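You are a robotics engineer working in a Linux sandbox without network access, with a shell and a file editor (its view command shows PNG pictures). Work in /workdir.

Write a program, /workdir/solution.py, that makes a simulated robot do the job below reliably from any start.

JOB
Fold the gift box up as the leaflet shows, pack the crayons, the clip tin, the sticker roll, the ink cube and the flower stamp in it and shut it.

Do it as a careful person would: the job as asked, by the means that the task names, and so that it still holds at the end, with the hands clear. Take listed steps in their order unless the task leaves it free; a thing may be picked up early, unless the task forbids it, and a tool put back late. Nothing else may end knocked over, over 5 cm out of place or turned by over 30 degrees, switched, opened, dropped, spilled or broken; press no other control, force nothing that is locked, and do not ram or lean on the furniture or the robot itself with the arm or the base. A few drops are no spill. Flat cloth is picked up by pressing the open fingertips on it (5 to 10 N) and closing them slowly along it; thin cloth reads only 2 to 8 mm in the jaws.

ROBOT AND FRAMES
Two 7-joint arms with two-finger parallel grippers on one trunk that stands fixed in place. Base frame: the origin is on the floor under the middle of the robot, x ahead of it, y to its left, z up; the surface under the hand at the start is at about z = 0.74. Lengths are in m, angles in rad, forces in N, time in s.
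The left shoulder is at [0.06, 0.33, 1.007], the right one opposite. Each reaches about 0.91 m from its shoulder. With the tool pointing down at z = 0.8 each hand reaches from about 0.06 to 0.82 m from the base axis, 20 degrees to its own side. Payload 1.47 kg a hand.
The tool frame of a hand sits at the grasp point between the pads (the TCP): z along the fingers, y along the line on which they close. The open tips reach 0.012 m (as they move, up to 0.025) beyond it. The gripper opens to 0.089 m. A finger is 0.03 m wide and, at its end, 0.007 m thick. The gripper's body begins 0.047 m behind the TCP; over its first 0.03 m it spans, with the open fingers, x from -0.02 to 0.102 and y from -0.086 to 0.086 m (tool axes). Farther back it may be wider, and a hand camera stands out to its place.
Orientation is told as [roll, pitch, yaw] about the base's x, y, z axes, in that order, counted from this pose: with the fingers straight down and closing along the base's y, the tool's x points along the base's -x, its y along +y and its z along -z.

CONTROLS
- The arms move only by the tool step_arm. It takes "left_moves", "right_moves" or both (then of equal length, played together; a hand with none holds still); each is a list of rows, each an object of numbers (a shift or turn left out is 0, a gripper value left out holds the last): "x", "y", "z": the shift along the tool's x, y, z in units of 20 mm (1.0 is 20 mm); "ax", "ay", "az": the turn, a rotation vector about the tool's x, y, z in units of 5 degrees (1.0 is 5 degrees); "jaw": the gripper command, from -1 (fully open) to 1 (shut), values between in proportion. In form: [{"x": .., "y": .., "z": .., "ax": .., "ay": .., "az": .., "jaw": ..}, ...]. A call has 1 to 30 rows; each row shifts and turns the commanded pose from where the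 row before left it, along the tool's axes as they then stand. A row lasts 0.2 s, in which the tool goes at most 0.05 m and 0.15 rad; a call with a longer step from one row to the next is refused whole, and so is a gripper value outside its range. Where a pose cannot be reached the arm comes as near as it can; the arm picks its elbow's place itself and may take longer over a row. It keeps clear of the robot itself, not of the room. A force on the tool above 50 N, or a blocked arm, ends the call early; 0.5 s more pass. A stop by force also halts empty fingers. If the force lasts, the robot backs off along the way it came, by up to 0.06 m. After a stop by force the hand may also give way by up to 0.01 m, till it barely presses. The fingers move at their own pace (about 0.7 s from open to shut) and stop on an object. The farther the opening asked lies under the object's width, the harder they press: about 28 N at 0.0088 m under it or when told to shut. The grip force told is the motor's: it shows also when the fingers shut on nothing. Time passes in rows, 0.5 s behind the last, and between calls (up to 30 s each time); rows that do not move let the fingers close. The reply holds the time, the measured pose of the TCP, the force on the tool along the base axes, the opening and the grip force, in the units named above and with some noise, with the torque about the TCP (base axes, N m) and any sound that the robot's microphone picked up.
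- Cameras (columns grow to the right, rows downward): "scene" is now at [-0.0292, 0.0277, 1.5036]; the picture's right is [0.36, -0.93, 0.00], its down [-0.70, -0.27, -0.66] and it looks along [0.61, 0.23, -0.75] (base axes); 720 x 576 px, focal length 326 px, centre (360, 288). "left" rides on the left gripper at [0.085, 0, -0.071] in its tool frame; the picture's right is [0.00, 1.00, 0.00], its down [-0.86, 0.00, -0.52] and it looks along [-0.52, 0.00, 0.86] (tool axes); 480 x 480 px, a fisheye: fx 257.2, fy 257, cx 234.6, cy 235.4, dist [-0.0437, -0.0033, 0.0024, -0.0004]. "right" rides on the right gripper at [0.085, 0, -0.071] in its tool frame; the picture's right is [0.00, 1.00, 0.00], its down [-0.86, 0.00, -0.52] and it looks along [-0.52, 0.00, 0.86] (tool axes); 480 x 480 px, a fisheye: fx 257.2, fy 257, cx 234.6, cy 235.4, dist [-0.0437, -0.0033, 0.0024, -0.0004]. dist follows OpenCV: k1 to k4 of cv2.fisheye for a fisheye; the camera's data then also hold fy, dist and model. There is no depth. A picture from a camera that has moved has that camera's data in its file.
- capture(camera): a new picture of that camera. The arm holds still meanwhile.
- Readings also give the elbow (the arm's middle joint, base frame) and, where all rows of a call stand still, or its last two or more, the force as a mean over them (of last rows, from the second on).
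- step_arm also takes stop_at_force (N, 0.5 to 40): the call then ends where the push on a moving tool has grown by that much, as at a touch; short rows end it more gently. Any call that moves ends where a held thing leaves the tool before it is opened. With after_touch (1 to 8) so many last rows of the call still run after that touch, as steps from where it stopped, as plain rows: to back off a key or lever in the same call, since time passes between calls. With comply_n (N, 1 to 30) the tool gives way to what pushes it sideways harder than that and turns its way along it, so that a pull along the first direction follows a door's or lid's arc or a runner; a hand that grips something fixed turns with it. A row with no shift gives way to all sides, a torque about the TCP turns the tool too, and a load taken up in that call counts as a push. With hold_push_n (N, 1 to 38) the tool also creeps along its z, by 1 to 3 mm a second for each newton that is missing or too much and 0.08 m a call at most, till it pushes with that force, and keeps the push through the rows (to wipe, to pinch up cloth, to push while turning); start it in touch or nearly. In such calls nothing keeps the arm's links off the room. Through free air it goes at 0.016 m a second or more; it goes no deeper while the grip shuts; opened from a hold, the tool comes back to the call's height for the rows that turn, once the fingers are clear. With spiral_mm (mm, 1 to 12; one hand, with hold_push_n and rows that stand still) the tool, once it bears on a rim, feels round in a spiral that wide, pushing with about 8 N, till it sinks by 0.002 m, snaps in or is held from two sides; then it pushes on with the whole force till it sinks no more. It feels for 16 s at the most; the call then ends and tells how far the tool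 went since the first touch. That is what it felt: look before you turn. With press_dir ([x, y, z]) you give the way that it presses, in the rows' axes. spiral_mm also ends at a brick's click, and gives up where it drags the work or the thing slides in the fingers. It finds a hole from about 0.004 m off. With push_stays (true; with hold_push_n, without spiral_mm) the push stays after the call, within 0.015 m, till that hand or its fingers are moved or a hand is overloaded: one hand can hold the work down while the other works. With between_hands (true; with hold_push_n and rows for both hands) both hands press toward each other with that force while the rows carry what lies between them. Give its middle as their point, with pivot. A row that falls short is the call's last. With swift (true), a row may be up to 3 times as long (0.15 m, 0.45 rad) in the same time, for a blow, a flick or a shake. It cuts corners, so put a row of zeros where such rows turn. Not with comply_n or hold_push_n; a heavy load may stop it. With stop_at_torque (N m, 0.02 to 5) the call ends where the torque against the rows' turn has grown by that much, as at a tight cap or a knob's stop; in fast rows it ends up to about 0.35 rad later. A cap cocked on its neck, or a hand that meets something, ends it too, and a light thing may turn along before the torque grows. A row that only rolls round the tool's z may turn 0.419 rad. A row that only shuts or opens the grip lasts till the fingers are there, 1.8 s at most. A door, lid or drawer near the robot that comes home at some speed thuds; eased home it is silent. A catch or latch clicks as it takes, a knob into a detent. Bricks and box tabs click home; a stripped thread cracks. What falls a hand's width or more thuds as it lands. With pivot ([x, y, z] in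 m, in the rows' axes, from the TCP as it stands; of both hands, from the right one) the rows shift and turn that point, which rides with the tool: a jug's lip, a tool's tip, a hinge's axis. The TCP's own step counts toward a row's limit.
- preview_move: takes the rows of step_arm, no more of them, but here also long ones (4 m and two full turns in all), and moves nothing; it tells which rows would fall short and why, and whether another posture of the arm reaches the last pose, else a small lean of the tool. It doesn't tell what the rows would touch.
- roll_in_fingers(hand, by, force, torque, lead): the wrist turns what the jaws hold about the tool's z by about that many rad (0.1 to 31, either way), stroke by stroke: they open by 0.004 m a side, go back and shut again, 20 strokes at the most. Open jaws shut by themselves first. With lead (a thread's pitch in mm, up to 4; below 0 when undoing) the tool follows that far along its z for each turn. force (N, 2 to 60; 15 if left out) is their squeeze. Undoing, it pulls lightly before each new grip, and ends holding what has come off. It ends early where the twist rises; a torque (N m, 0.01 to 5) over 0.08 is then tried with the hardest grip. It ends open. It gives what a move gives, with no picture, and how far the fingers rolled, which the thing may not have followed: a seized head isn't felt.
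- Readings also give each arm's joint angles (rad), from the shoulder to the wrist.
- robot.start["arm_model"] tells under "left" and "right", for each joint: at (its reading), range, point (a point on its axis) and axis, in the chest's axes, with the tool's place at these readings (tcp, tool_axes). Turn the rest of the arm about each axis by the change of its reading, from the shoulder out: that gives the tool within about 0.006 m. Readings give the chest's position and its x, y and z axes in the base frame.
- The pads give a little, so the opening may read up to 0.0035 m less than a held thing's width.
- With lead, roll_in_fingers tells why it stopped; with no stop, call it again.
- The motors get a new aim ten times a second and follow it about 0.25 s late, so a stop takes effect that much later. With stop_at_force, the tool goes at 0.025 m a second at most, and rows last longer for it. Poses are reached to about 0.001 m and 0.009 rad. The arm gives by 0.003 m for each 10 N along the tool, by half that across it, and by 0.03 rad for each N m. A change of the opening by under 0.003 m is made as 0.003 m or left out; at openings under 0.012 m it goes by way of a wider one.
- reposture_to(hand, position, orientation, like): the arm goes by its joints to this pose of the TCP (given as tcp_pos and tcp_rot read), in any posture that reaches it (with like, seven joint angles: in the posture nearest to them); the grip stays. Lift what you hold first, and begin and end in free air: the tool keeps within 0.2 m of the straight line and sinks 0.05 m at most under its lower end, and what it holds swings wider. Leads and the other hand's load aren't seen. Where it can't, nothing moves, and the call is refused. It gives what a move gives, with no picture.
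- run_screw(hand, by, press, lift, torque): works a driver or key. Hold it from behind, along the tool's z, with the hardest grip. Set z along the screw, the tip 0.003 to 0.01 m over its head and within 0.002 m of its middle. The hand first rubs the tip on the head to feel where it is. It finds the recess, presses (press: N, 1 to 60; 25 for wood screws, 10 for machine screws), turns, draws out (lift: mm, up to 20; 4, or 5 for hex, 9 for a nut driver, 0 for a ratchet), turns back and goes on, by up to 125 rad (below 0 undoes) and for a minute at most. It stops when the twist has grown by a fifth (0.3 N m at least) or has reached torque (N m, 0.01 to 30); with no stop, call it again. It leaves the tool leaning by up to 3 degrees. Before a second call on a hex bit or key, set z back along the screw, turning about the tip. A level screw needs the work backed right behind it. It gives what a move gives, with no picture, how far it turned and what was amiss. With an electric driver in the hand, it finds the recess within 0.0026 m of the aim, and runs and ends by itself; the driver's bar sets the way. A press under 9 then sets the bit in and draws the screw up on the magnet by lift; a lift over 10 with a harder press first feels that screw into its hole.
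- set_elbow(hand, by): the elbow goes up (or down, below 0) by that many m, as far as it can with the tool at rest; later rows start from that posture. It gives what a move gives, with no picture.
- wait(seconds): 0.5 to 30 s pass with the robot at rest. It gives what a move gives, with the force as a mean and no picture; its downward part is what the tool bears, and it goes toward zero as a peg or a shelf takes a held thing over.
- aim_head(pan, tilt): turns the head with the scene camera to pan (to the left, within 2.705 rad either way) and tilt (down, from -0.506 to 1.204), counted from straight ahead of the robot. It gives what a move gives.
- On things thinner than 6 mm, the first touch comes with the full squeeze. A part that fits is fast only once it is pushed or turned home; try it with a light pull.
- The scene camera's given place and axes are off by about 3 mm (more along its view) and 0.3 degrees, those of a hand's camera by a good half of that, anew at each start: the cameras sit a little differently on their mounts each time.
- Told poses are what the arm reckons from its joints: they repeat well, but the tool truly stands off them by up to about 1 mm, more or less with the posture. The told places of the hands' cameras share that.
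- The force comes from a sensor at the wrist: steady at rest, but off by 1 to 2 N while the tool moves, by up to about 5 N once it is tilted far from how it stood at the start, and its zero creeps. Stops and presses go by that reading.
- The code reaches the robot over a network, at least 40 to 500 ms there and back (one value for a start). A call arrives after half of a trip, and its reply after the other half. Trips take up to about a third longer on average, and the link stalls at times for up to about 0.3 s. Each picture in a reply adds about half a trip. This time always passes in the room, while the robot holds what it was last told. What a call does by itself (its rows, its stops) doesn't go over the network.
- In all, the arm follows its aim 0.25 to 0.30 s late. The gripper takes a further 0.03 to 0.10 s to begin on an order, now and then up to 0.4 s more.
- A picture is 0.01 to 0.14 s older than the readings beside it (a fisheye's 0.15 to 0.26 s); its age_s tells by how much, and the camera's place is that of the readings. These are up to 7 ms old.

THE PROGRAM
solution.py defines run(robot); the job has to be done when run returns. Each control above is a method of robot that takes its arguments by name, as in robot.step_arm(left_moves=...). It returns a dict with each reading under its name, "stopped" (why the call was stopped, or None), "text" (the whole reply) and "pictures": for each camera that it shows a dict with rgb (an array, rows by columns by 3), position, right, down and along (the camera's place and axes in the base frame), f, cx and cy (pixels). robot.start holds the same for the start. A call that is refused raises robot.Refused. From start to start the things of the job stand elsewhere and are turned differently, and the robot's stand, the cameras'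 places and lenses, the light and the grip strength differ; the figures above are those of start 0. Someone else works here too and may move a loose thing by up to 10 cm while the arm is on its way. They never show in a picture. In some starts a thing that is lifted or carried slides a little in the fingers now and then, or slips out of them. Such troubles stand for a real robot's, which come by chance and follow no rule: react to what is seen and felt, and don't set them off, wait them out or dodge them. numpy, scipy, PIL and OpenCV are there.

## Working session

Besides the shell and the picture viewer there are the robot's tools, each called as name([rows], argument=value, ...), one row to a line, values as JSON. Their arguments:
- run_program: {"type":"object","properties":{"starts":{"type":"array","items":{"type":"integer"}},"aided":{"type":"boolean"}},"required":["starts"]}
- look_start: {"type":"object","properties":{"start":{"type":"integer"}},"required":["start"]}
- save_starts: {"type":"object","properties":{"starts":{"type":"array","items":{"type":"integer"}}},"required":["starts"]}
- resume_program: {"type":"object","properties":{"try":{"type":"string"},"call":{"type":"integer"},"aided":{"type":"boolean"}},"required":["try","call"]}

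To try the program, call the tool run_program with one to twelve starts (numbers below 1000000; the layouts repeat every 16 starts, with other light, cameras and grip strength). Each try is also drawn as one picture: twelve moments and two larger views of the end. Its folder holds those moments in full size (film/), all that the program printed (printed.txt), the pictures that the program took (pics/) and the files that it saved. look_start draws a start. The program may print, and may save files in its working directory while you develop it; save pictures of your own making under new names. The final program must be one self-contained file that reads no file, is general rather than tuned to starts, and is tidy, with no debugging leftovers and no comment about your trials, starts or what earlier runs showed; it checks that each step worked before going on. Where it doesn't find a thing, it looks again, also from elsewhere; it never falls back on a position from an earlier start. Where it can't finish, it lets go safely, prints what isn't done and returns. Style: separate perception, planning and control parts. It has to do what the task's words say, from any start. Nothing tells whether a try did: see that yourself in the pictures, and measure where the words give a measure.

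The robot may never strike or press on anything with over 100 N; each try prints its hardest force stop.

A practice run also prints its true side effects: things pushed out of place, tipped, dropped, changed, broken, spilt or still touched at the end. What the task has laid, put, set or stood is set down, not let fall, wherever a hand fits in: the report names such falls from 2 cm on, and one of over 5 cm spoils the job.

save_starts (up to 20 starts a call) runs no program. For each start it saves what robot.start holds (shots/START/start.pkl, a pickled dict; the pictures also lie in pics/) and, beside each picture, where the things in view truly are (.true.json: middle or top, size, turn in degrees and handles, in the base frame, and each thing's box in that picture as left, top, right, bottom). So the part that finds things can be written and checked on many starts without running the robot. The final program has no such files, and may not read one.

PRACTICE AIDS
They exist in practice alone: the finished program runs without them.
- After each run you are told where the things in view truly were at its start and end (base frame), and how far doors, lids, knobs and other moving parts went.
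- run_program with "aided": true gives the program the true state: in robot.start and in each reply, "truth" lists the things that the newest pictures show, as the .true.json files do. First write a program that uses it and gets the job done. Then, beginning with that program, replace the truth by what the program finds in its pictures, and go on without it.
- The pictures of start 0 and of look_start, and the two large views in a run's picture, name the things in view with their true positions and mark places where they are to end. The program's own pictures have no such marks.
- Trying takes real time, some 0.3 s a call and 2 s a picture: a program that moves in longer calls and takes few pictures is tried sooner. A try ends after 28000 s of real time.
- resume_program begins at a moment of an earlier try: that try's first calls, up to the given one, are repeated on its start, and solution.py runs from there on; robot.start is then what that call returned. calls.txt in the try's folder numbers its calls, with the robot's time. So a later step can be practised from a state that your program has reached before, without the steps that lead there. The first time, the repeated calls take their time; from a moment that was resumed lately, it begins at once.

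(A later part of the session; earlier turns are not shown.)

run_program(starts=[1000,1001,1002,1003,1004,1005,1006,1007,1008,1009,1010,1011])

```text
start 1000: the program ran to its end; ended at 679 s after 299 calls; force stops 0; side effects: none; picture: runs/086_start1000/film.png
truly, at the start (base frame, m): gift box middle [0.564, 0.188, 0.741], turned -112.0 degrees; crayons middle [0.63, -0.088, 0.753], turned -94.0 degrees; gift box inside top [0.566, 0.187, 0.743], turned -112.0 degrees; clip tin middle [0.48, -0.044, 0.753], turned -80.0 degrees; sticker roll middle [0.555, -0.133, 0.753], turned -90.0 degrees; ink cube middle [0.48, -0.134, 0.753], turned -96.0 degrees; flower stamp middle [0.555, -0.043, 0.754], turned -82.0 degrees; gift box wall top middle [0.455, 0.233, 0.741], turned to -0.0 degrees (shut 90.0, open 0.0); gift box front wall middle [0.478, 0.224, 0.741], turned to -0.0 degrees (shut 90.0, open 0.0); gift box inner wall middle [0.433, 0.242, 0.741], turned to 0.0 degrees (shut 90.0, open 0.0); gift box left front ear middle [0.519, 0.329, 0.741], turned to -0.0 degrees (shut 90.0, open 0.0); gift box right front ear middle [0.433, 0.12, 0.741], turned to -0.0 degrees (shut 90.0, open 0.0); gift box left side middle [0.608, 0.293, 0.741], turned to 0.0 degrees (shut 90.0, open 0.0); gift box right side middle [0.521, 0.083, 0.741], turned to 0.0 degrees (shut 90.0, open 0.0); gift box back wall middle [0.651, 0.152, 0.741], turned to -0.0 degrees (shut 90.0, open 0.0); gift box left back ear middle [0.693, 0.257, 0.741], turned to 0.0 degrees (shut 90.0, open 0.0)
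truly, at the end (base frame, m): gift box middle [0.463, 0.169, 0.741], turned -90.0 degrees; crayons middle [0.488, 0.126, 0.752], turned -90.0 degrees; gift box inside top [0.464, 0.169, 0.743], turned -90.0 degrees; clip tin middle [0.487, 0.194, 0.752], turned -130.0 degrees; sticker roll middle [0.434, 0.218, 0.752], turned -82.0 degrees; ink cube middle [0.436, 0.164, 0.752], turned -90.0 degrees; flower stamp middle [0.434, 0.114, 0.753], turned -90.0 degrees; gift box right lid wing middle [0.467, 0.082, 0.767], turned to 90.2 degrees (shut 90.0, open 0.0); gift box right side middle [0.463, 0.077, 0.763], turned to 89.2 degrees (shut 90.0, open 0.0); gift box right back ear middle [0.531, 0.102, 0.763], turned to 90.3 degrees (shut 90.0, open 0.0); gift box right front ear middle [0.395, 0.104, 0.763], turned to 89.5 degrees (shut 90.0, open 0.0); gift box lid middle [0.469, 0.169, 0.783], turned to 92.9 degrees (shut 90.0, open 0.0); gift box wall top middle [0.394, 0.169, 0.785], turned to 84.1 degrees (shut 90.0, open 0.0); gift box lid flap middle [0.402, 0.169, 0.765], turned to 86.9 degrees (shut 90.0, open 0.0); cream goods tray middle [0.555, -0.088, 0.745], turned -90.0 degrees; gift box inner wall middle [0.398, 0.169, 0.764], turned to 94.9 degrees (shut 90.0, open 0.0)
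truly, parts that move: gift box wall top turns from 90 (shut) to 0 (open) degrees: -0 at the start, -0 to 98 on the way, 84.1 at the end; gift box front wall turns from 90 (shut) to 0 (open) degrees: -0 at the start, -0 to 90.7 on the way, 89.3 at the end; gift box inner wall turns from 90 (shut) to 0 (open) degrees: 0 at the start, 0 to 110.2 on the way, 94.9 at the end; gift box left front ear turns from 90 (shut) to 0 (open) degrees: -0 at the start, -71.4 to 158.9 on the way, 89.5 at the end; gift box right front ear turns from 90 (shut) to 0 (open) degrees: -0 at the start, -51.4 to 159.3 on the way, 89.5 at the end; gift box left side turns from 90 (shut) to 0 (open) degrees: 0 at the start, -0.1 to 158.8 on the way, 89.2 at the end; gift box right side turns from 90 (shut) to 0 (open) degrees: 0 at the start, -0.1 to 153 on the way, 89.2 at the end; gift box back wall turns from 90 (shut) to 0 (open) degrees: -0 at the start, -0.3 to 90.6 on the way, 88.3 at the end
The box is folded, packed and shut.

start 1001: the program ran to its end; ended at 723 s after 312 calls; force stops 0; side effects: none; picture: runs/086_start1001/film.png
truly, at the start (base frame, m): gift box middle [0.616, 0.32, 0.741], turned -86.0 degrees; crayons middle [0.454, -0.032, 0.753], turned 110.0 degrees; gift box inside top [0.617, 0.32, 0.743], turned -86.0 degrees; clip tin middle [0.609, -0.011, 0.753], turned 124.0 degrees; sticker roll middle [0.503, 0.04, 0.753], turned 114.0 degrees; ink cube middle [0.572, 0.071, 0.753], turned 108.0 degrees; flower stamp middle [0.54, -0.042, 0.754], turned 122.0 degrees; cream goods tray middle [0.522, -0.001, 0.745], turned 114.0 degrees; rag middle [0.577, -0.267, 0.75], its own corners [[0.436, -0.167, 0.741], [0.438, -0.341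, 0.744], [0.722, -0.39, 0.741], [0.712, -0.175, 0.741]], 58% lying open; gift box inner wall middle [0.473, 0.31, 0.741], turned to 0.0 degrees (shut 90.0, open 0.0); gift box right front ear middle [0.529, 0.201, 0.741], turned to -0.0 degrees (shut 90.0, open 0.0); gift box wall top middle [0.498, 0.312, 0.741], turned to -0.0 degrees (shut 90.0, open 0.0); gift box front wall middle [0.523, 0.313, 0.741], turned to -0.0 degrees (shut 90.0, open 0.0); gift box right side middle [0.624, 0.207, 0.741], turned to 0.0 degrees (shut 90.0, open 0.0); gift box left front ear middle [0.513, 0.426, 0.741], turned to -0.0 degrees (shut 90.0, open 0.0); gift box left side middle [0.608, 0.433, 0.741], turned to 0.0 degrees (shut 90.0, open 0.0)
truly, at the end (base frame, m): gift box middle [0.427, 0.272, 0.741], turned -92.0 degrees; crayons middle [0.451, 0.228, 0.752], turned 88.0 degrees; gift box inside top [0.428, 0.272, 0.743], turned -92.0 degrees; clip tin middle [0.451, 0.293, 0.752], turned 78.0 degrees; sticker roll middle [0.398, 0.321, 0.752], turned 112.0 degrees; ink cube middle [0.398, 0.269, 0.752], turned 88.0 degrees; flower stamp middle [0.395, 0.218, 0.753], turned 178.0 degrees; gift box right lid wing middle [0.428, 0.185, 0.766], turned to 91.2 degrees (shut 90.0, open 0.0); gift box right side middle [0.423, 0.18, 0.763], turned to 89.5 degrees (shut 90.0, open 0.0); gift box right back ear middle [0.492, 0.202, 0.763], turned to 89.8 degrees (shut 90.0, open 0.0); gift box right front ear middle [0.356, 0.21, 0.763], turned to 89.5 degrees (shut 90.0, open 0.0); gift box lid middle [0.434, 0.272, 0.782], turned to 94.8 degrees (shut 90.0, open 0.0); gift box wall top middle [0.358, 0.274, 0.785], turned to 84.7 degrees (shut 90.0, open 0.0); gift box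 inner wall middle [0.362, 0.274, 0.764], turned to 94.3 degrees (shut 90.0, open 0.0); gift box lid flap middle [0.366, 0.274, 0.762], turned to 84.8 degrees (shut 90.0, open 0.0); gift box back wall middle [0.499, 0.269, 0.763], turned to 87.4 degrees (shut 90.0, open 0.0)
truly, parts that move: gift box inner wall turns from 90 (shut) to 0 (open) degrees: 0 at the start, 0 to 109.6 on the way, 94.3 at the end; gift box right front ear turns from 90 (shut) to 0 (open) degrees: -0 at the start, -53.3 to 161.5 on the way, 89.5 at the end; gift box wall top turns from 90 (shut) to 0 (open) degrees: -0 at the start, -0 to 98.2 on the way, 84.7 at the end; gift box front wall turns from 90 (shut) to 0 (open) degrees: -0 at the start, -0 to 90.6 on the way, 89.3 at the end; gift box right side turns from 90 (shut) to 0 (open) degrees: 0 at the start, -0.1 to 153.5 on the way, 89.5 at the end; gift box left front ear turns from 90 (shut) to 0 (open) degrees: -0 at the start, -74.3 to 156.2 on the way, 89.5 at the end; gift box left side turns from 90 (shut) to 0 (open) degrees: 0 at the start, -0.1 to 159.6 on the way, 89.5 at the end; gift box left back ear turns from 90 (shut) to 0 (open) degrees: 0 at the start, -74.2 to 171.1 on the way, 89.8 at the end
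The box is folded, packed and shut.

start 1002: the program ran to its end; ended at 619 s after 294 calls; force stops 0; side effects: none; picture: runs/086_start1002/film.png
truly, at the start (base frame, m): gift box middle [0.533, 0.209, 0.741], turned -107.0 degrees; crayons middle [0.575, -0.187, 0.753], turned 170.0 degrees; gift box inside top [0.535, 0.208, 0.743], turned -107.0 degrees; clip tin middle [0.635, -0.043, 0.753], turned -176.0 degrees; sticker roll middle [0.538, -0.108, 0.753], turned 174.0 degrees; ink cube middle [0.545, -0.033, 0.753], turned 168.0 degrees; flower stamp middle [0.627, -0.117, 0.754], turned -178.0 degrees; cream goods tray middle [0.582, -0.113, 0.745], turned 174.0 degrees; gift box wall top middle [0.421, 0.244, 0.741], turned to -0.0 degrees (shut 90.0, open 0.0); gift box inner wall middle [0.397, 0.252, 0.741], turned to 0.0 degrees (shut 90.0, open 0.0); gift box front wall middle [0.444, 0.237, 0.741], turned to -0.0 degrees (shut 90.0, open 0.0); gift box right front ear middle [0.409, 0.13, 0.741], turned to -0.0 degrees (shut 90.0, open 0.0); gift box right side middle [0.5, 0.101, 0.741], turned to 0.0 degrees (shut 90.0, open 0.0); gift box left front ear middle [0.476, 0.345, 0.741], turned to -0.0 degrees (shut 90.0, open 0.0); rag middle [0.577, -0.367, 0.75], its own corners [[0.436, -0.267, 0.741], [0.438, -0.44, 0.744], [0.723, -0.489, 0.741], [0.712, -0.275, 0.741]], 58% lying open; gift box left side middle [0.567, 0.317, 0.741], turned to 0.0 degrees (shut 90.0, open 0.0)
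truly, at the end (base frame, m): gift box middle [0.426, 0.189, 0.741], turned -89.0 degrees; crayons middle [0.452, 0.145, 0.752], turned 91.0 degrees; gift box inside top [0.428, 0.189, 0.743], turned -89.0 degrees; clip tin middle [0.449, 0.212, 0.752], turned 108.0 degrees; sticker roll middle [0.397, 0.237, 0.752], turned 175.0 degrees; ink cube middle [0.398, 0.18, 0.752], turned -179.0 degrees; flower stamp middle [0.397, 0.133, 0.753], turned -179.0 degrees; gift box right lid wing middle [0.432, 0.102, 0.766], turned to 90.2 degrees (shut 90.0, open 0.0); gift box right side middle [0.427, 0.097, 0.763], turned to 89.4 degrees (shut 90.0, open 0.0); gift box right back ear middle [0.495, 0.122, 0.763], turned to 89.8 degrees (shut 90.0, open 0.0); gift box right front ear middle [0.359, 0.123, 0.763], turned to 89.5 degrees (shut 90.0, open 0.0); gift box lid middle [0.433, 0.189, 0.782], turned to 94.3 degrees (shut 90.0, open 0.0); gift box wall top middle [0.358, 0.188, 0.785], turned to 84.9 degrees (shut 90.0, open 0.0); gift box lid flap middle [0.366, 0.188, 0.763], turned to 85.3 degrees (shut 90.0, open 0.0); gift box inner wall middle [0.361, 0.188, 0.764], turned to 94.1 degrees (shut 90.0, open 0.0); gift box front wall middle [0.354, 0.188, 0.763], turned to 89.3 degrees (shut 90.0, open 0.0)
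truly, parts that move: gift box wall top turns from 90 (shut) to 0 (open) degrees: -0 at the start, -0 to 98 on the way, 84.9 at the end; gift box inner wall turns from 90 (shut) to 0 (open) degrees: 0 at the start, 0 to 110.1 on the way, 94.1 at the end; gift box front wall turns from 90 (shut) to 0 (open) degrees: -0 at the start, -0 to 90.7 on the way, 89.3 at the end; gift box right front ear turns from 90 (shut) to 0 (open) degrees: -0 at the start, -52.4 to 159 on the way, 89.5 at the end; gift box right side turns from 90 (shut) to 0 (open) degrees: 0 at the start, -0.1 to 153.3 on the way, 89.4 at the end; gift box left front ear turns from 90 (shut) to 0 (open) degrees: -0 at the start, -73.3 to 158.5 on the way, 89.5 at the end; gift box left side turns from 90 (shut) to 0 (open) degrees: 0 at the start, -0.1 to 159.3 on the way, 89.3 at the end; gift box right back ear turns from 90 (shut) to 0 (open) degrees: 0 at the start, -52.4 to 165.3 on the way, 89.8 at the end
The box is folded, packed and shut.

start 1003: the program ran to its end; ended at 735 s after 296 calls; force stops 0; side effects: none; picture: runs/086_start1003/film.png
truly, at the start (base frame, m): gift box middle [0.408, 0.306, 0.741], turned -57.0 degrees; crayons middle [0.443, -0.041, 0.753], turned 98.0 degrees; gift box inside top [0.41, 0.307, 0.743], turned -57.0 degrees; clip tin middle [0.6, -0.054, 0.753], turned 112.0 degrees; sticker roll middle [0.507, 0.019, 0.753], turned 102.0 degrees; ink cube middle [0.581, 0.034, 0.753], turned 96.0 degrees; flower stamp middle [0.526, -0.069, 0.754], turned 110.0 degrees; gift box right side middle [0.47, 0.211, 0.741], turned to 0.0 degrees (shut 90.0, open 0.0); gift box back wall middle [0.486, 0.357, 0.741], turned to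 -0.0 degrees (shut 90.0, open 0.0); gift box right back ear middle [0.548, 0.262, 0.741], turned to 0.0 degrees (shut 90.0, open 0.0); cream goods tray middle [0.517, -0.025, 0.745], turned 102.0 degrees; gift box front wall middle [0.33, 0.255, 0.741], turned to -0.0 degrees (shut 90.0, open 0.0); gift box right front ear middle [0.39, 0.159, 0.741], turned to -0.0 degrees (shut 90.0, open 0.0); gift box wall top middle [0.309, 0.241, 0.741], turned to -0.0 degrees (shut 90.0, open 0.0); gift box left side middle [0.347, 0.401, 0.741], turned to 0.0 degrees (shut 90.0, open 0.0); gift box lid middle [0.56, 0.405, 0.741], turned to 0.0 degrees (shut 90.0, open 0.0)
truly, at the end (base frame, m): gift box middle [0.397, 0.267, 0.741], turned -92.0 degrees; crayons middle [0.421, 0.223, 0.752], turned 88.0 degrees; gift box inside top [0.399, 0.267, 0.743], turned -92.0 degrees; clip tin middle [0.423, 0.289, 0.752], turned 112.0 degrees; sticker roll middle [0.371, 0.317, 0.752], turned 96.0 degrees; ink cube middle [0.37, 0.26, 0.752], turned 88.0 degrees; flower stamp middle [0.366, 0.213, 0.753], turned 88.0 degrees; gift box right lid wing middle [0.399, 0.18, 0.765], turned to 89.5 degrees (shut 90.0, open 0.0); gift box right side middle [0.393, 0.175, 0.763], turned to 89.6 degrees (shut 90.0, open 0.0); gift box right back ear middle [0.463, 0.197, 0.763], turned to 89.6 degrees (shut 90.0, open 0.0); gift box right front ear middle [0.326, 0.205, 0.763], turned to 89.5 degrees (shut 90.0, open 0.0); gift box lid middle [0.404, 0.267, 0.782], turned to 95.1 degrees (shut 90.0, open 0.0); gift box wall top middle [0.329, 0.27, 0.785], turned to 84.5 degrees (shut 90.0, open 0.0); gift box inner wall middle [0.333, 0.27, 0.764], turned to 94.5 degrees (shut 90.0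, open 0.0); gift box lid flap middle [0.337, 0.269, 0.762], turned to 84.5 degrees (shut 90.0, open 0.0); gift box back wall middle [0.47, 0.264, 0.763], turned to 87.2 degrees (shut 90.0, open 0.0)
truly, parts that move: gift box right side turns from 90 (shut) to 0 (open) degrees: 0 at the start, -0.1 to 154.5 on the way, 89.6 at the end; gift box back wall turns from 90 (shut) to 0 (open) degrees: -0 at the start, -0.4 to 90.6 on the way, 87.2 at the end; gift box right back ear turns from 90 (shut) to 0 (open) degrees: 0 at the start, -56.6 to 164.6 on the way, 89.6 at the end; gift box front wall turns from 90 (shut) to 0 (open) degrees: -0 at the start, -0 to 90.8 on the way, 89.3 at the end; gift box right front ear turns from 90 (shut) to 0 (open) degrees: -0 at the start, -56.7 to 159.9 on the way, 89.5 at the end; gift box wall top turns from 90 (shut) to 0 (open) degrees: -0 at the start, -0 to 98 on the way, 84.5 at the end; gift box left side turns from 90 (shut) to 0 (open) degrees: 0 at the start, 0 to 159.2 on the way, 89.7 at the end; gift box lid turns from 90 (shut) to 0 (open) degrees: 0 at the start, -0.3 to 95.1 on the way, 95.1 at the end
The box is folded, packed and shut.

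start 1004: the program ran to its end; ended at 626 s after 298 calls; force stops 0; side effects: none; picture: runs/086_start1004/film.png
truly, at the start (base frame, m): gift box middle [0.497, 0.25, 0.741], turned -95.0 degrees; crayons middle [0.386, -0.007, 0.753], turned 67.0 degrees; gift box inside top [0.499, 0.249, 0.743], turned -95.0 degrees; clip tin middle [0.513, -0.098, 0.753], turned 81.0 degrees; sticker roll middle [0.471, 0.011, 0.753], turned 71.0 degrees; ink cube middle [0.542, -0.013, 0.753], turned 65.0 degrees; flower stamp middle [0.442, -0.074, 0.754], turned 79.0 degrees; gift box front wall middle [0.404, 0.258, 0.741], turned to -0.0 degrees (shut 90.0, open 0.0); gift box left front ear middle [0.412, 0.371, 0.741], turned to -0.0 degrees (shut 90.0, open 0.0); gift box wall top middle [0.379, 0.26, 0.741], turned to -0.0 degrees (shut 90.0, open 0.0); gift box left side middle [0.507, 0.362, 0.741], turned to 0.0 degrees (shut 90.0, open 0.0); gift box inner wall middle [0.355, 0.262, 0.741], turned to 0.0 degrees (shut 90.0, open 0.0); cream goods tray middle [0.456, -0.031, 0.745], turned 71.0 degrees; gift box back wall middle [0.59, 0.241, 0.741], turned to -0.0 degrees (shut 90.0, open 0.0); gift box right front ear middle [0.392, 0.146, 0.741], turned to -0.0 degrees (shut 90.0, open 0.0); gift box left back ear middle [0.599, 0.354, 0.741], turned to 0.0 degrees (shut 90.0, open 0.0)
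truly, at the end (base frame, m): gift box middle [0.409, 0.25, 0.741], turned -92.0 degrees; crayons middle [0.433, 0.205, 0.752], turned 88.0 degrees; gift box inside top [0.41, 0.25, 0.743], turned -92.0 degrees; clip tin middle [0.434, 0.272, 0.752], turned 76.0 degrees; sticker roll middle [0.382, 0.3, 0.752], turned 77.0 degrees; ink cube middle [0.381, 0.247, 0.752], turned 88.0 degrees; flower stamp middle [0.379, 0.195, 0.753], turned 88.0 degrees; gift box right lid wing middle [0.41, 0.163, 0.766], turned to 90.3 degrees (shut 90.0, open 0.0); gift box right side middle [0.406, 0.158, 0.763], turned to 89.3 degrees (shut 90.0, open 0.0); gift box right back ear middle [0.475, 0.181, 0.763], turned to 89.7 degrees (shut 90.0, open 0.0); gift box right front ear middle [0.338, 0.188, 0.763], turned to 89.5 degrees (shut 90.0, open 0.0); gift box lid middle [0.416, 0.25, 0.783], turned to 94.0 degrees (shut 90.0, open 0.0); gift box wall top middle [0.34, 0.252, 0.785], turned to 83.3 degrees (shut 90.0, open 0.0); cream goods tray middle [0.456, -0.031, 0.745], turned 71.0 degrees; gift box lid flap middle [0.348, 0.252, 0.764], turned to 85.7 degrees (shut 90.0, open 0.0); gift box inner wall middle [0.344, 0.252, 0.764], turned to 95.6 degrees (shut 90.0, open 0.0)
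truly, parts that move: gift box front wall turns from 90 (shut) to 0 (open) degrees: -0 at the start, -0 to 90.7 on the way, 89.3 at the end; gift box left front ear turns from 90 (shut) to 0 (open) degrees: -0 at the start, -72.6 to 155.6 on the way, 89.5 at the end; gift box wall top turns from 90 (shut) to 0 (open) degrees: -0 at the start, -0 to 98.1 on the way, 83.3 at the end; gift box left side turns from 90 (shut) to 0 (open) degrees: 0 at the start, -0.1 to 159.1 on the way, 89.4 at the end; gift box inner wall turns from 90 (shut) to 0 (open) degrees: 0 at the start, 0 to 110 on the way, 95.6 at the end; gift box back wall turns from 90 (shut) to 0 (open) degrees: -0 at the start, -0.3 to 90.6 on the way, 87.5 at the end; gift box right front ear turns from 90 (shut) to 0 (open) degrees: -0 at the start, -55.9 to 159 on the way, 89.5 at the end; gift box left back ear turns from 90 (shut) to 0 (open) degrees: 0 at the start, -72.6 to 170.6 on the way, 89.3 at the end
The box is folded, packed and shut.

start 1005: the program ran to its end; ended at 649 s after 308 calls; force stops 0; side effects: none; picture: runs/086_start1005/film.png
truly, at the start (base frame, m): gift box middle [0.464, 0.218, 0.741], turned -97.0 degrees; crayons middle [0.617, -0.143, 0.753], turned -122.0 degrees; gift box inside top [0.466, 0.218, 0.743], turned -97.0 degrees; clip tin middle [0.506, -0.034, 0.753], turned -108.0 degrees; sticker roll middle [0.53, -0.148, 0.753], turned -118.0 degrees; ink cube middle [0.464, -0.113, 0.753], turned -124.0 degrees; flower stamp middle [0.572, -0.069, 0.754], turned -110.0 degrees; cream goods tray middle [0.551, -0.108, 0.745], turned -118.0 degrees; rag middle [0.477, -0.367, 0.75], its own corners [[0.336, -0.267, 0.741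], [0.338, -0.441, 0.744], [0.622, -0.49, 0.741], [0.612, -0.275, 0.741]], 58% lying open; gift box front wall middle [0.372, 0.229, 0.741], turned to -0.0 degrees (shut 90.0, open 0.0); gift box wall top middle [0.347, 0.231, 0.741], turned to -0.0 degrees (shut 90.0, open 0.0); gift box inner wall middle [0.323, 0.234, 0.741], turned to 0.0 degrees (shut 90.0, open 0.0); gift box right front ear middle [0.357, 0.117, 0.741], turned to -0.0 degrees (shut 90.0, open 0.0); gift box left front ear middle [0.382, 0.341, 0.741], turned to -0.0 degrees (shut 90.0, open 0.0); gift box right side middle [0.451, 0.105, 0.741], turned to 0.0 degrees (shut 90.0, open 0.0); gift box left side middle [0.477, 0.33, 0.741], turned to 0.0 degrees (shut 90.0, open 0.0)
truly, at the end (base frame, m): gift box middle [0.396, 0.178, 0.741], turned -95.0 degrees; crayons middle [0.419, 0.133, 0.752], turned -95.0 degrees; gift box inside top [0.398, 0.178, 0.743], turned -95.0 degrees; clip tin middle [0.425, 0.201, 0.752], turned -146.0 degrees; sticker roll middle [0.373, 0.229, 0.752], turned -112.0 degrees; ink cube middle [0.368, 0.173, 0.752], turned -94.0 degrees; flower stamp middle [0.364, 0.126, 0.753], turned 176.0 degrees; gift box right lid wing middle [0.394, 0.091, 0.766], turned to 90.4 degrees (shut 90.0, open 0.0); gift box right side middle [0.389, 0.087, 0.763], turned to 89.5 degrees (shut 90.0, open 0.0); gift box right back ear middle [0.459, 0.105, 0.763], turned to 89.6 degrees (shut 90.0, open 0.0); gift box right front ear middle [0.323, 0.119, 0.763], turned to 89.5 degrees (shut 90.0, open 0.0); gift box lid middle [0.403, 0.177, 0.782], turned to 94.9 degrees (shut 90.0, open 0.0); gift box wall top middle [0.328, 0.184, 0.785], turned to 83.6 degrees (shut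 90.0, open 0.0); gift box inner wall middle [0.332, 0.183, 0.764], turned to 95.4 degrees (shut 90.0, open 0.0); gift box lid flap middle [0.336, 0.183, 0.762], turned to 84.7 degrees (shut 90.0, open 0.0); gift box front wall middle [0.325, 0.184, 0.763], turned to 89.3 degrees (shut 90.0, open 0.0)
truly, parts that move: gift box front wall turns from 90 (shut) to 0 (open) degrees: -0 at the start, -0 to 90.8 on the way, 89.3 at the end; gift box wall top turns from 90 (shut) to 0 (open) degrees: -0 at the start, -0 to 98.2 on the way, 83.6 at the end; gift box inner wall turns from 90 (shut) to 0 (open) degrees: 0 at the start, 0 to 109.9 on the way, 95.4 at the end; gift box right front ear turns from 90 (shut) to 0 (open) degrees: -0 at the start, -64 to 158.6 on the way, 89.5 at the end; gift box left front ear turns from 90 (shut) to 0 (open) degrees: -0 at the start, -72.2 to 160.5 on the way, 89.5 at the end; gift box right side turns from 90 (shut) to 0 (open) degrees: 0 at the start, -0.1 to 156.6 on the way, 89.5 at the end; gift box left side turns from 90 (shut) to 0 (open) degrees: 0 at the start, -0.1 to 159 on the way, 89.4 at the end; gift box left back ear turns from 90 (shut) to 0 (open) degrees: 0 at the start, -72.2 to 167.9 on the way, 89.6 at the end
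The box is folded, packed and shut.

start 1006: the program ran to its end; ended at 319 s after 133 calls; force stops 0; side effects: none; picture: runs/086_start1006/film.png
truly, at the start (base frame, m): gift box middle [0.588, 0.259, 0.741], turned -89.0 degrees; crayons middle [0.618, -0.075, 0.753], turned -98.0 degrees; gift box inside top [0.589, 0.259, 0.743], turned -89.0 degrees; clip tin middle [0.471, -0.021, 0.753], turned -84.0 degrees; sticker roll middle [0.54, -0.115, 0.753], turned -94.0 degrees; ink cube middle [0.466, -0.111, 0.753], turned -100.0 degrees; flower stamp middle [0.546, -0.025, 0.754], turned -86.0 degrees; gift box left side middle [0.586, 0.372, 0.741], turned to 0.0 degrees (shut 90.0, open 0.0); gift box left front ear middle [0.49, 0.37, 0.741], turned to -0.0 degrees (shut 90.0, open 0.0); gift box front wall middle [0.494, 0.257, 0.741], turned to -0.0 degrees (shut 90.0, open 0.0); gift box left back ear middle [0.678, 0.373, 0.741], turned to 0.0 degrees (shut 90.0, open 0.0); gift box back wall middle [0.681, 0.26, 0.741], turned to -0.0 degrees (shut 90.0, open 0.0); gift box wall top middle [0.469, 0.257, 0.741], turned to -0.0 degrees (shut 90.0, open 0.0); gift box inner wall middle [0.445, 0.256, 0.741], turned to 0.0 degrees (shut 90.0, open 0.0); gift box right side middle [0.589, 0.145, 0.741], turned to 0.0 degrees (shut 90.0, open 0.0); gift box right front ear middle [0.494, 0.144, 0.741], turned to -0.0 degrees (shut 90.0, open 0.0)
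truly, at the end (base frame, m): gift box middle [0.467, 0.218, 0.741], turned -90.0 degrees; crayons middle [0.618, -0.075, 0.753], turned -98.0 degrees; gift box inside top [0.468, 0.218, 0.743], turned -90.0 degrees; clip tin middle [0.471, -0.021, 0.753], turned -84.0 degrees; sticker roll middle [0.54, -0.115, 0.753], turned -94.0 degrees; ink cube middle [0.466, -0.111, 0.753], turned -100.0 degrees; flower stamp middle [0.546, -0.025, 0.754], turned -86.0 degrees; gift box right side middle [0.467, 0.124, 0.763], turned to 82.3 degrees (shut 90.0, open 0.0); gift box left side middle [0.466, 0.312, 0.763], turned to 84.2 degrees (shut 90.0, open 0.0); gift box right back ear middle [0.537, 0.148, 0.766], turned to 86.0 degrees (shut 90.0, open 0.0); gift box right front ear middle [0.396, 0.15, 0.766], turned to 83.9 degrees (shut 90.0, open 0.0); gift box left front ear middle [0.395, 0.285, 0.766], turned to 84.0 degrees (shut 90.0, open 0.0); gift box inner wall middle [0.372, 0.218, 0.803], turned to 1.4 degrees (shut 90.0, open 0.0); gift box left back ear middle [0.535, 0.288, 0.765], turned to 89.8 degrees (shut 90.0, open 0.0); gift box wall top middle [0.369, 0.218, 0.779], turned to 44.1 degrees (shut 90.0, open 0.0); gift box front wall middle [0.382, 0.218, 0.759], turned to 51.6 degrees (shut 90.0, open 0.0)
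truly, parts that move: gift box left side turns from 90 (shut) to 0 (open) degrees: 0 at the start, -0.1 to 158.8 on the way, 84.2 at the end; gift box left front ear turns from 90 (shut) to 0 (open) degrees: -0 at the start, -71.6 to 159.8 on the way, 84 at the end; gift box front wall turns from 90 (shut) to 0 (open) degrees: -0 at the start, -0 to 90.9 on the way, 51.6 at the end; gift box left back ear turns from 90 (shut) to 0 (open) degrees: 0 at the start, -71.6 to 171.4 on the way, 89.8 at the end; gift box back wall turns from 90 (shut) to 0 (open) degrees: -0 at the start, -0.6 to 11.9 on the way, 0 at the end; gift box wall top turns from 90 (shut) to 0 (open) degrees: -0 at the start, -0 to 87.9 on the way, 44.1 at the end; gift box inner wall turns from 90 (shut) to 0 (open) degrees: 0 at the start, 0 to 10.5 on the way, 1.4 at the end; gift box right side turns from 90 (shut) to 0 (open) degrees: 0 at the start, -0.1 to 154.1 on the way, 82.3 at the end
Trouble while trying to fold and latch the front wall: the right hand has not got hold of the doubled front wall.
Not done: fold and latch the front wall; fold back wall, wings and tuck; pack the crayons; pack the clip tin; pack the sticker roll; pack the ink cube; pack the flower stamp; check the packing; shut the lid.

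start 1007: the program ran to its end; ended at 654 s after 310 calls; force stops 0; side effects: none; picture: runs/086_start1007/film.png
truly, at the start (base frame, m): gift box middle [0.594, 0.256, 0.741], turned -118.0 degrees; crayons middle [0.46, 0.004, 0.753], turned -3.0 degrees; gift box inside top [0.595, 0.255, 0.743], turned -118.0 degrees; clip tin middle [0.418, -0.147, 0.753], turned 11.0 degrees; sticker roll middle [0.506, -0.071, 0.753], turned 1.0 degrees; ink cube middle [0.508, -0.146, 0.753], turned -5.0 degrees; flower stamp middle [0.416, -0.072, 0.754], turned 9.0 degrees; gift box front wall middle [0.511, 0.3, 0.741], turned to -0.0 degrees (shut 90.0, open 0.0); gift box wall top middle [0.489, 0.311, 0.741], turned to -0.0 degrees (shut 90.0, open 0.0); cream goods tray middle [0.461, -0.071, 0.745], turned 1.0 degrees; gift box inner wall middle [0.468, 0.322, 0.741], turned to 0.0 degrees (shut 90.0, open 0.0); gift box left front ear middle [0.562, 0.4, 0.741], turned to -0.0 degrees (shut 90.0, open 0.0); gift box left side middle [0.647, 0.356, 0.741], turned to 0.0 degrees (shut 90.0, open 0.0); gift box right front ear middle [0.457, 0.2, 0.741], turned to -0.0 degrees (shut 90.0, open 0.0); gift box right side middle [0.541, 0.156, 0.741], turned to 0.0 degrees (shut 90.0, open 0.0); gift box back wall middle [0.676, 0.213, 0.741], turned to -0.0 degrees (shut 90.0, open 0.0)
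truly, at the end (base frame, m): gift box middle [0.438, 0.229, 0.741], turned -95.0 degrees; crayons middle [0.46, 0.183, 0.752], turned -95.0 degrees; gift box inside top [0.44, 0.228, 0.743], turned -95.0 degrees; clip tin middle [0.465, 0.25, 0.752], turned -33.0 degrees; sticker roll middle [0.414, 0.279, 0.752], turned -4.0 degrees; ink cube middle [0.41, 0.223, 0.752], turned -4.0 degrees; flower stamp middle [0.405, 0.177, 0.753], turned -4.0 degrees; gift box right lid wing middle [0.436, 0.142, 0.766], turned to 93.5 degrees (shut 90.0, open 0.0); gift box right side middle [0.431, 0.137, 0.763], turned to 89.4 degrees (shut 90.0, open 0.0); gift box right front ear middle [0.365, 0.17, 0.763], turned to 89.5 degrees (shut 90.0, open 0.0); gift box right back ear middle [0.501, 0.156, 0.763], turned to 89.3 degrees (shut 90.0, open 0.0); gift box lid middle [0.445, 0.228, 0.782], turned to 94.6 degrees (shut 90.0, open 0.0); gift box wall top middle [0.37, 0.234, 0.785], turned to 83.7 degrees (shut 90.0, open 0.0); gift box inner wall middle [0.374, 0.234, 0.764], turned to 95.3 degrees (shut 90.0, open 0.0); gift box lid flap middle [0.378, 0.233, 0.763], turned to 85.1 degrees (shut 90.0, open 0.0); gift box front wall middle [0.366, 0.234, 0.763], turned to 89.3 degrees (shut 90.0, open 0.0)
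truly, parts that move: gift box front wall turns from 90 (shut) to 0 (open) degrees: -0 at the start, -0 to 90.8 on the way, 89.3 at the end; gift box wall top turns from 90 (shut) to 0 (open) degrees: -0 at the start, -0 to 98.1 on the way, 83.7 at the end; gift box inner wall turns from 90 (shut) to 0 (open) degrees: 0 at the start, 0 to 109.6 on the way, 95.3 at the end; gift box left front ear turns from 90 (shut) to 0 (open) degrees: -0 at the start, -72.7 to 160.1 on the way, 89.5 at the end; gift box left side turns from 90 (shut) to 0 (open) degrees: 0 at the start, -0.1 to 159.1 on the way, 89.3 at the end; gift box right front ear turns from 90 (shut) to 0 (open) degrees: -0 at the start, -54.7 to 159.1 on the way, 89.5 at the end; gift box right side turns from 90 (shut) to 0 (open) degrees: 0 at the start, -0.1 to 153.9 on the way, 89.4 at the end; gift box back wall turns from 90 (shut) to 0 (open) degrees: -0 at the start, -0.2 to 90.6 on the way, 87.4 at the end
The box is folded, packed and shut.

start 1008: the program ran to its end; ended at 732 s after 307 calls; force stops 0; side effects: none; picture: runs/086_start1008/film.png
truly, at the start (base frame, m): gift box middle [0.524, 0.244, 0.741], turned -111.0 degrees; crayons middle [0.397, -0.052, 0.753], turned 99.0 degrees; gift box inside top [0.525, 0.244, 0.743], turned -111.0 degrees; clip tin middle [0.553, -0.061, 0.753], turned 113.0 degrees; sticker roll middle [0.46, 0.009, 0.753], turned 103.0 degrees; ink cube middle [0.532, 0.027, 0.753], turned 97.0 degrees; flower stamp middle [0.48, -0.078, 0.754], turned 111.0 degrees; cream goods tray middle [0.47, -0.035, 0.745], turned 103.0 degrees; gift box front wall middle [0.437, 0.278, 0.741], turned to -0.0 degrees (shut 90.0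, open 0.0); gift box wall top middle [0.414, 0.288, 0.741], turned to -0.0 degrees (shut 90.0, open 0.0); gift box inner wall middle [0.391, 0.296, 0.741], turned to 0.0 degrees (shut 90.0, open 0.0); rag middle [0.527, -0.317, 0.75], its own corners [[0.386, -0.217, 0.741], [0.388, -0.39, 0.744], [0.673, -0.439, 0.741], [0.662, -0.225, 0.741]], 58% lying open; gift box left front ear middle [0.476, 0.384, 0.741], turned to -0.0 degrees (shut 90.0, open 0.0); gift box right front ear middle [0.394, 0.174, 0.741], turned to -0.0 degrees (shut 90.0, open 0.0); gift box left side middle [0.565, 0.35, 0.741], turned to 0.0 degrees (shut 90.0, open 0.0); gift box right side middle [0.482, 0.139, 0.741], turned to 0.0 degrees (shut 90.0, open 0.0)
truly, at the end (base frame, m): gift box middle [0.408, 0.248, 0.741], turned -92.0 degrees; crayons middle [0.433, 0.205, 0.752], turned 89.0 degrees; gift box inside top [0.41, 0.248, 0.743], turned -92.0 degrees; clip tin middle [0.433, 0.272, 0.752], turned 43.0 degrees; sticker roll middle [0.38, 0.298, 0.752], turned 100.0 degrees; ink cube middle [0.379, 0.241, 0.752], turned 89.0 degrees; flower stamp middle [0.377, 0.195, 0.753], turned 89.0 degrees; gift box right lid wing middle [0.41, 0.162, 0.766], turned to 90.8 degrees (shut 90.0, open 0.0); gift box right side middle [0.405, 0.157, 0.763], turned to 89.5 degrees (shut 90.0, open 0.0); gift box right back ear middle [0.475, 0.179, 0.763], turned to 89.3 degrees (shut 90.0, open 0.0); gift box right front ear middle [0.338, 0.186, 0.763], turned to 89.5 degrees (shut 90.0, open 0.0); gift box lid middle [0.415, 0.248, 0.782], turned to 94.8 degrees (shut 90.0, open 0.0); gift box wall top middle [0.34, 0.251, 0.785], turned to 84.9 degrees (shut 90.0, open 0.0); gift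 box inner wall middle [0.344, 0.25, 0.764], turned to 94.1 degrees (shut 90.0, open 0.0); gift box lid flap middle [0.348, 0.25, 0.762], turned to 84.8 degrees (shut 90.0, open 0.0); cream goods tray middle [0.47, -0.035, 0.745], turned 103.0 degrees
truly, parts that move: gift box front wall turns from 90 (shut) to 0 (open) degrees: -0 at the start, -0 to 90.7 on the way, 89.3 at the end; gift box wall top turns from 90 (shut) to 0 (open) degrees: -0 at the start, -0 to 97.9 on the way, 84.9 at the end; gift box inner wall turns from 90 (shut) to 0 (open) degrees: 0 at the start, 0 to 110 on the way, 94.1 at the end; gift box left front ear turns from 90 (shut) to 0 (open) degrees: -0 at the start, -71.6 to 158.6 on the way, 89.5 at the end; gift box right front ear turns from 90 (shut) to 0 (open) degrees: -0 at the start, -54.1 to 159 on the way, 89.5 at the end; gift box left side turns from 90 (shut) to 0 (open) degrees: 0 at the start, -0.1 to 158.8 on the way, 89.7 at the end; gift box right side turns from 90 (shut) to 0 (open) degrees: 0 at the start, -0.1 to 153.8 on the way, 89.5 at the end; gift box right back ear turns from 90 (shut) to 0 (open) degrees: 0 at the start, -54 to 164.8 on the way, 89.3 at the end
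The box is folded, packed and shut.

start 1009: the program ran to its end; ended at 614 s after 296 calls; force stops 0; side effects: none; picture: runs/086_start1009/film.png
truly, at the start (base frame, m): gift box middle [0.454, 0.232, 0.741], turned -113.0 degrees; crayons middle [0.572, -0.064, 0.753], turned -111.0 degrees; gift box inside top [0.455, 0.232, 0.743], turned -113.0 degrees; clip tin middle [0.443, 0.024, 0.753], turned -97.0 degrees; sticker roll middle [0.487, -0.085, 0.753], turned -107.0 degrees; ink cube middle [0.416, -0.062, 0.753], turned -113.0 degrees; flower stamp middle [0.514, 0.001, 0.754], turned -99.0 degrees; cream goods tray middle [0.501, -0.042, 0.745], turned -107.0 degrees; rag middle [0.527, -0.317, 0.75], its own corners [[0.386, -0.217, 0.741], [0.388, -0.39, 0.744], [0.673, -0.439, 0.741], [0.662, -0.225, 0.741]], 58% lying open; gift box right lid wing middle [0.582, 0.065, 0.741], turned to 0.0 degrees (shut 90.0, open 0.0); gift box right side middle [0.409, 0.128, 0.741], turned to 0.0 degrees (shut 90.0, open 0.0); gift box front wall middle [0.368, 0.269, 0.741], turned to -0.0 degrees (shut 90.0, open 0.0); gift box right back ear middle [0.494, 0.092, 0.741], turned to 0.0 degrees (shut 90.0, open 0.0); gift box wall top middle [0.345, 0.279, 0.741], turned to -0.0 degrees (shut 90.0, open 0.0); gift box right front ear middle [0.321, 0.166, 0.741], turned to -0.0 degrees (shut 90.0, open 0.0); gift box inner wall middle [0.323, 0.289, 0.741], turned to -0.0 degrees (shut 90.0, open 0.0)
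truly, at the end (base frame, m): gift box middle [0.386, 0.232, 0.741], turned -95.0 degrees; crayons middle [0.407, 0.188, 0.752], turned -95.0 degrees; gift box inside top [0.387, 0.232, 0.743], turned -95.0 degrees; clip tin middle [0.413, 0.256, 0.752], turned -103.0 degrees; sticker roll middle [0.361, 0.284, 0.752], turned -105.0 degrees; ink cube middle [0.358, 0.232, 0.752], turned -95.0 degrees; flower stamp middle [0.352, 0.181, 0.753], turned -95.0 degrees; gift box right lid wing middle [0.383, 0.146, 0.766], turned to 91.9 degrees (shut 90.0, open 0.0); gift box right side middle [0.378, 0.141, 0.763], turned to 89.4 degrees (shut 90.0, open 0.0); gift box right back ear middle [0.448, 0.159, 0.763], turned to 89.4 degrees (shut 90.0, open 0.0); gift box right front ear middle [0.312, 0.174, 0.763], turned to 89.5 degrees (shut 90.0, open 0.0); gift box lid middle [0.392, 0.232, 0.782], turned to 94.3 degrees (shut 90.0, open 0.0); gift box wall top middle [0.317, 0.238, 0.785], turned to 84.7 degrees (shut 90.0, open 0.0); gift box lid flap middle [0.326, 0.237, 0.763], turned to 85.4 degrees (shut 90.0, open 0.0); gift box inner wall middle [0.321, 0.238, 0.764], turned to 94.3 degrees (shut 90.0, open 0.0); gift box front wall middle [0.314, 0.238, 0.763], turned to 89.3 degrees (shut 90.0, open 0.0)
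truly, parts that move: gift box right lid wing turns from 90 (shut) to 0 (open) degrees: 0 at the start, 0 to 172 on the way, 91.9 at the end; gift box right side turns from 90 (shut) to 0 (open) degrees: 0 at the start, -0.1 to 155.5 on the way, 89.4 at the end; gift box front wall turns from 90 (shut) to 0 (open) degrees: -0 at the start, -0 to 90.7 on the way, 89.3 at the end; gift box right back ear turns from 90 (shut) to 0 (open) degrees: 0 at the start, -60.4 to 166.5 on the way, 89.4 at the end; gift box wall top turns from 90 (shut) to 0 (open) degrees: -0 at the start, -0 to 98 on the way, 84.7 at the end; gift box right front ear turns from 90 (shut) to 0 (open) degrees: -0 at the start, -60.5 to 159.1 on the way, 89.5 at the end; gift box inner wall turns from 90 (shut) to 0 (open) degrees: -0 at the start, -0 to 110 on the way, 94.3 at the end; gift box left front ear turns from 90 (shut) to 0 (open) degrees: -0 at the start, -72 to 160.8 on the way, 89.5 at the end
The box is folded, packed and shut.

start 1010: the program ran to its end; ended at 606 s after 298 calls; force stops 0; side effects: none; picture: runs/086_start1010/film.png
truly, at the start (base frame, m): gift box middle [0.474, 0.124, 0.741], turned -68.0 degrees; crayons middle [0.373, -0.141, 0.753], turned 94.0 degrees; gift box inside top [0.476, 0.125, 0.743], turned -68.0 degrees; clip tin middle [0.528, -0.165, 0.753], turned 108.0 degrees; sticker roll middle [0.441, -0.086, 0.753], turned 98.0 degrees; ink cube middle [0.515, -0.076, 0.753], turned 92.0 degrees; flower stamp middle [0.453, -0.175, 0.754], turned 106.0 degrees; gift box front wall middle [0.388, 0.089, 0.741], turned to -0.0 degrees (shut 90.0, open 0.0); gift box left side middle [0.432, 0.229, 0.741], turned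 to 0.0 degrees (shut 90.0, open 0.0); gift box wall top middle [0.365, 0.08, 0.741], turned to -0.0 degrees (shut 90.0, open 0.0); gift box left front ear middle [0.343, 0.193, 0.741], turned to -0.0 degrees (shut 90.0, open 0.0); gift box back wall middle [0.561, 0.159, 0.741], turned to -0.0 degrees (shut 90.0, open 0.0); gift box inner wall middle [0.342, 0.071, 0.741], turned to 0.0 degrees (shut 90.0, open 0.0); gift box left back ear middle [0.518, 0.264, 0.741], turned to 0.0 degrees (shut 90.0, open 0.0); gift box right side middle [0.517, 0.019, 0.741], turned to 0.0 degrees (shut 90.0, open 0.0); gift box right front ear middle [0.428, -0.016, 0.741], turned to -0.0 degrees (shut 90.0, open 0.0)
truly, at the end (base frame, m): gift box middle [0.42, 0.11, 0.741], turned -80.0 degrees; crayons middle [0.452, 0.073, 0.752], turned 100.0 degrees; gift box inside top [0.422, 0.11, 0.743], turned -80.0 degrees; clip tin middle [0.439, 0.139, 0.752], turned 103.0 degrees; sticker roll middle [0.382, 0.153, 0.752], turned 104.0 degrees; ink cube middle [0.392, 0.098, 0.752], turned 100.0 degrees; flower stamp middle [0.399, 0.052, 0.753], turned 99.0 degrees; gift box right lid wing middle [0.44, 0.025, 0.766], turned to 90.4 degrees (shut 90.0, open 0.0); gift box right side middle [0.436, 0.02, 0.763], turned to 89.5 degrees (shut 90.0, open 0.0); gift box right front ear middle [0.364, 0.035, 0.763], turned to 89.5 degrees (shut 90.0, open 0.0); gift box right back ear middle [0.499, 0.056, 0.763], turned to 89.6 degrees (shut 90.0, open 0.0); cream goods tray middle [0.447, -0.131, 0.745], turned 98.0 degrees; gift box lid middle [0.427, 0.111, 0.782], turned to 95.1 degrees (shut 90.0, open 0.0); gift box wall top middle [0.353, 0.099, 0.785], turned to 84.1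 degrees (shut 90.0, open 0.0); gift box inner wall middle [0.356, 0.099, 0.764], turned to 94.9 degrees (shut 90.0, open 0.0); gift box lid flap middle [0.361, 0.1, 0.762], turned to 84.5 degrees (shut 90.0, open 0.0)
truly, parts that move: gift box front wall turns from 90 (shut) to 0 (open) degrees: -0 at the start, -0 to 90.7 on the way, 89.3 at the end; gift box left side turns from 90 (shut) to 0 (open) degrees: 0 at the start, -0.1 to 157.9 on the way, 89.5 at the end; gift box wall top turns from 90 (shut) to 0 (open) degrees: -0 at the start, -0 to 98 on the way, 84.1 at the end; gift box left front ear turns from 90 (shut) to 0 (open) degrees: -0 at the start, -68.9 to 162 on the way, 89.5 at the end; gift box back wall turns from 90 (shut) to 0 (open) degrees: -0 at the start, -0.5 to 90.6 on the way, 87.2 at the end; gift box inner wall turns from 90 (shut) to 0 (open) degrees: 0 at the start, 0 to 110.1 on the way, 94.9 at the end; gift box left back ear turns from 90 (shut) to 0 (open) degrees: 0 at the start, -68.8 to 171.1 on the way, 89.5 at the end; gift box right side turns from 90 (shut) to 0 (open) degrees: 0 at the start, -0.1 to 156.6 on the way, 89.5 at the end
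The box is folded, packed and shut.

start 1011: the program ran to its end; ended at 713 s after 322 calls; force stops 0; side effects: none; picture: runs/086_start1011/film.png
truly, at the start (base frame, m): gift box middle [0.494, 0.227, 0.741], turned -86.0 degrees; crayons middle [0.5, -0.139, 0.753], turned -173.0 degrees; gift box inside top [0.495, 0.227, 0.743], turned -86.0 degrees; clip tin middle [0.515, 0.017, 0.753], turned -159.0 degrees; sticker roll middle [0.442, -0.074, 0.753], turned -169.0 degrees; ink cube middle [0.427, 0.0, 0.753], turned -175.0 degrees; flower stamp middle [0.53, -0.056, 0.754], turned -161.0 degrees; gift box front wall middle [0.401, 0.221, 0.741], turned to -0.0 degrees (shut 90.0, open 0.0); gift box wall top middle [0.376, 0.219, 0.741], turned to -0.0 degrees (shut 90.0, open 0.0); gift box inner wall middle [0.351, 0.218, 0.741], turned to 0.0 degrees (shut 90.0, open 0.0); cream goods tray middle [0.486, -0.065, 0.745], turned -169.0 degrees; gift box left front ear middle [0.392, 0.333, 0.741], turned to -0.0 degrees (shut 90.0, open 0.0); gift box left side middle [0.487, 0.34, 0.741], turned to 0.0 degrees (shut 90.0, open 0.0); gift box right front ear middle [0.406, 0.108, 0.741], turned to -0.0 degrees (shut 90.0, open 0.0); gift box right side middle [0.501, 0.114, 0.741], turned to 0.0 degrees (shut 90.0, open 0.0); gift box back wall middle [0.587, 0.233, 0.741], turned to -0.0 degrees (shut 90.0, open 0.0)
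truly, at the end (base frame, m): gift box middle [0.413, 0.237, 0.741], turned -92.0 degrees; crayons middle [0.438, 0.195, 0.752], turned 88.0 degrees; gift box inside top [0.415, 0.237, 0.743], turned -92.0 degrees; clip tin middle [0.44, 0.26, 0.752], turned -171.0 degrees; sticker roll middle [0.387, 0.288, 0.752], turned -173.0 degrees; ink cube middle [0.385, 0.236, 0.752], turned 179.0 degrees; flower stamp middle [0.382, 0.184, 0.753], turned 179.0 degrees; gift box right lid wing middle [0.415, 0.15, 0.766], turned to 91.3 degrees (shut 90.0, open 0.0); gift box right side middle [0.41, 0.145, 0.763], turned to 89.5 degrees (shut 90.0, open 0.0); gift box right back ear middle [0.48, 0.167, 0.763], turned to 89.5 degrees (shut 90.0, open 0.0); gift box right front ear middle [0.343, 0.175, 0.763], turned to 89.5 degrees (shut 90.0, open 0.0); gift box lid middle [0.42, 0.237, 0.782], turned to 94.6 degrees (shut 90.0, open 0.0); gift box wall top middle [0.345, 0.239, 0.785], turned to 82.5 degrees (shut 90.0, open 0.0); gift box lid flap middle [0.353, 0.239, 0.763], turned to 84.9 degrees (shut 90.0, open 0.0); gift box inner wall middle [0.349, 0.239, 0.764], turned to 96.4 degrees (shut 90.0, open 0.0); gift box front wall middle [0.342, 0.239, 0.763], turned to 89.4 degrees (shut 90.0, open 0.0)
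truly, parts that move: gift box front wall turns from 90 (shut) to 0 (open) degrees: -0 at the start, -0 to 90.6 on the way, 89.4 at the end; gift box wall top turns from 90 (shut) to 0 (open) degrees: -0 at the start, -0 to 98.1 on the way, 82.5 at the end; gift box inner wall turns from 90 (shut) to 0 (open) degrees: 0 at the start, 0 to 109.8 on the way, 96.4 at the end; gift box left front ear turns from 90 (shut) to 0 (open) degrees: -0 at the start, -71 to 159.2 on the way, 89.5 at the end; gift box left side turns from 90 (shut) to 0 (open) degrees: 0 at the start, -0.1 to 158.6 on the way, 89.4 at the end; gift box right front ear turns from 90 (shut) to 0 (open) degrees: -0 at the start, -57.6 to 158.9 on the way, 89.5 at the end; gift box right side turns from 90 (shut) to 0 (open) degrees: 0 at the start, -0.1 to 154.7 on the way, 89.5 at the end; gift box back wall turns from 90 (shut) to 0 (open) degrees: -0 at the start, -0.4 to 90.6 on the way, 87.2 at the end
Trouble while trying to pack the ink cube: stopped in row 15 (right hand): the held thing left the tool; the commanded pose is now the measured one.
The box is folded, packed and shut.
```

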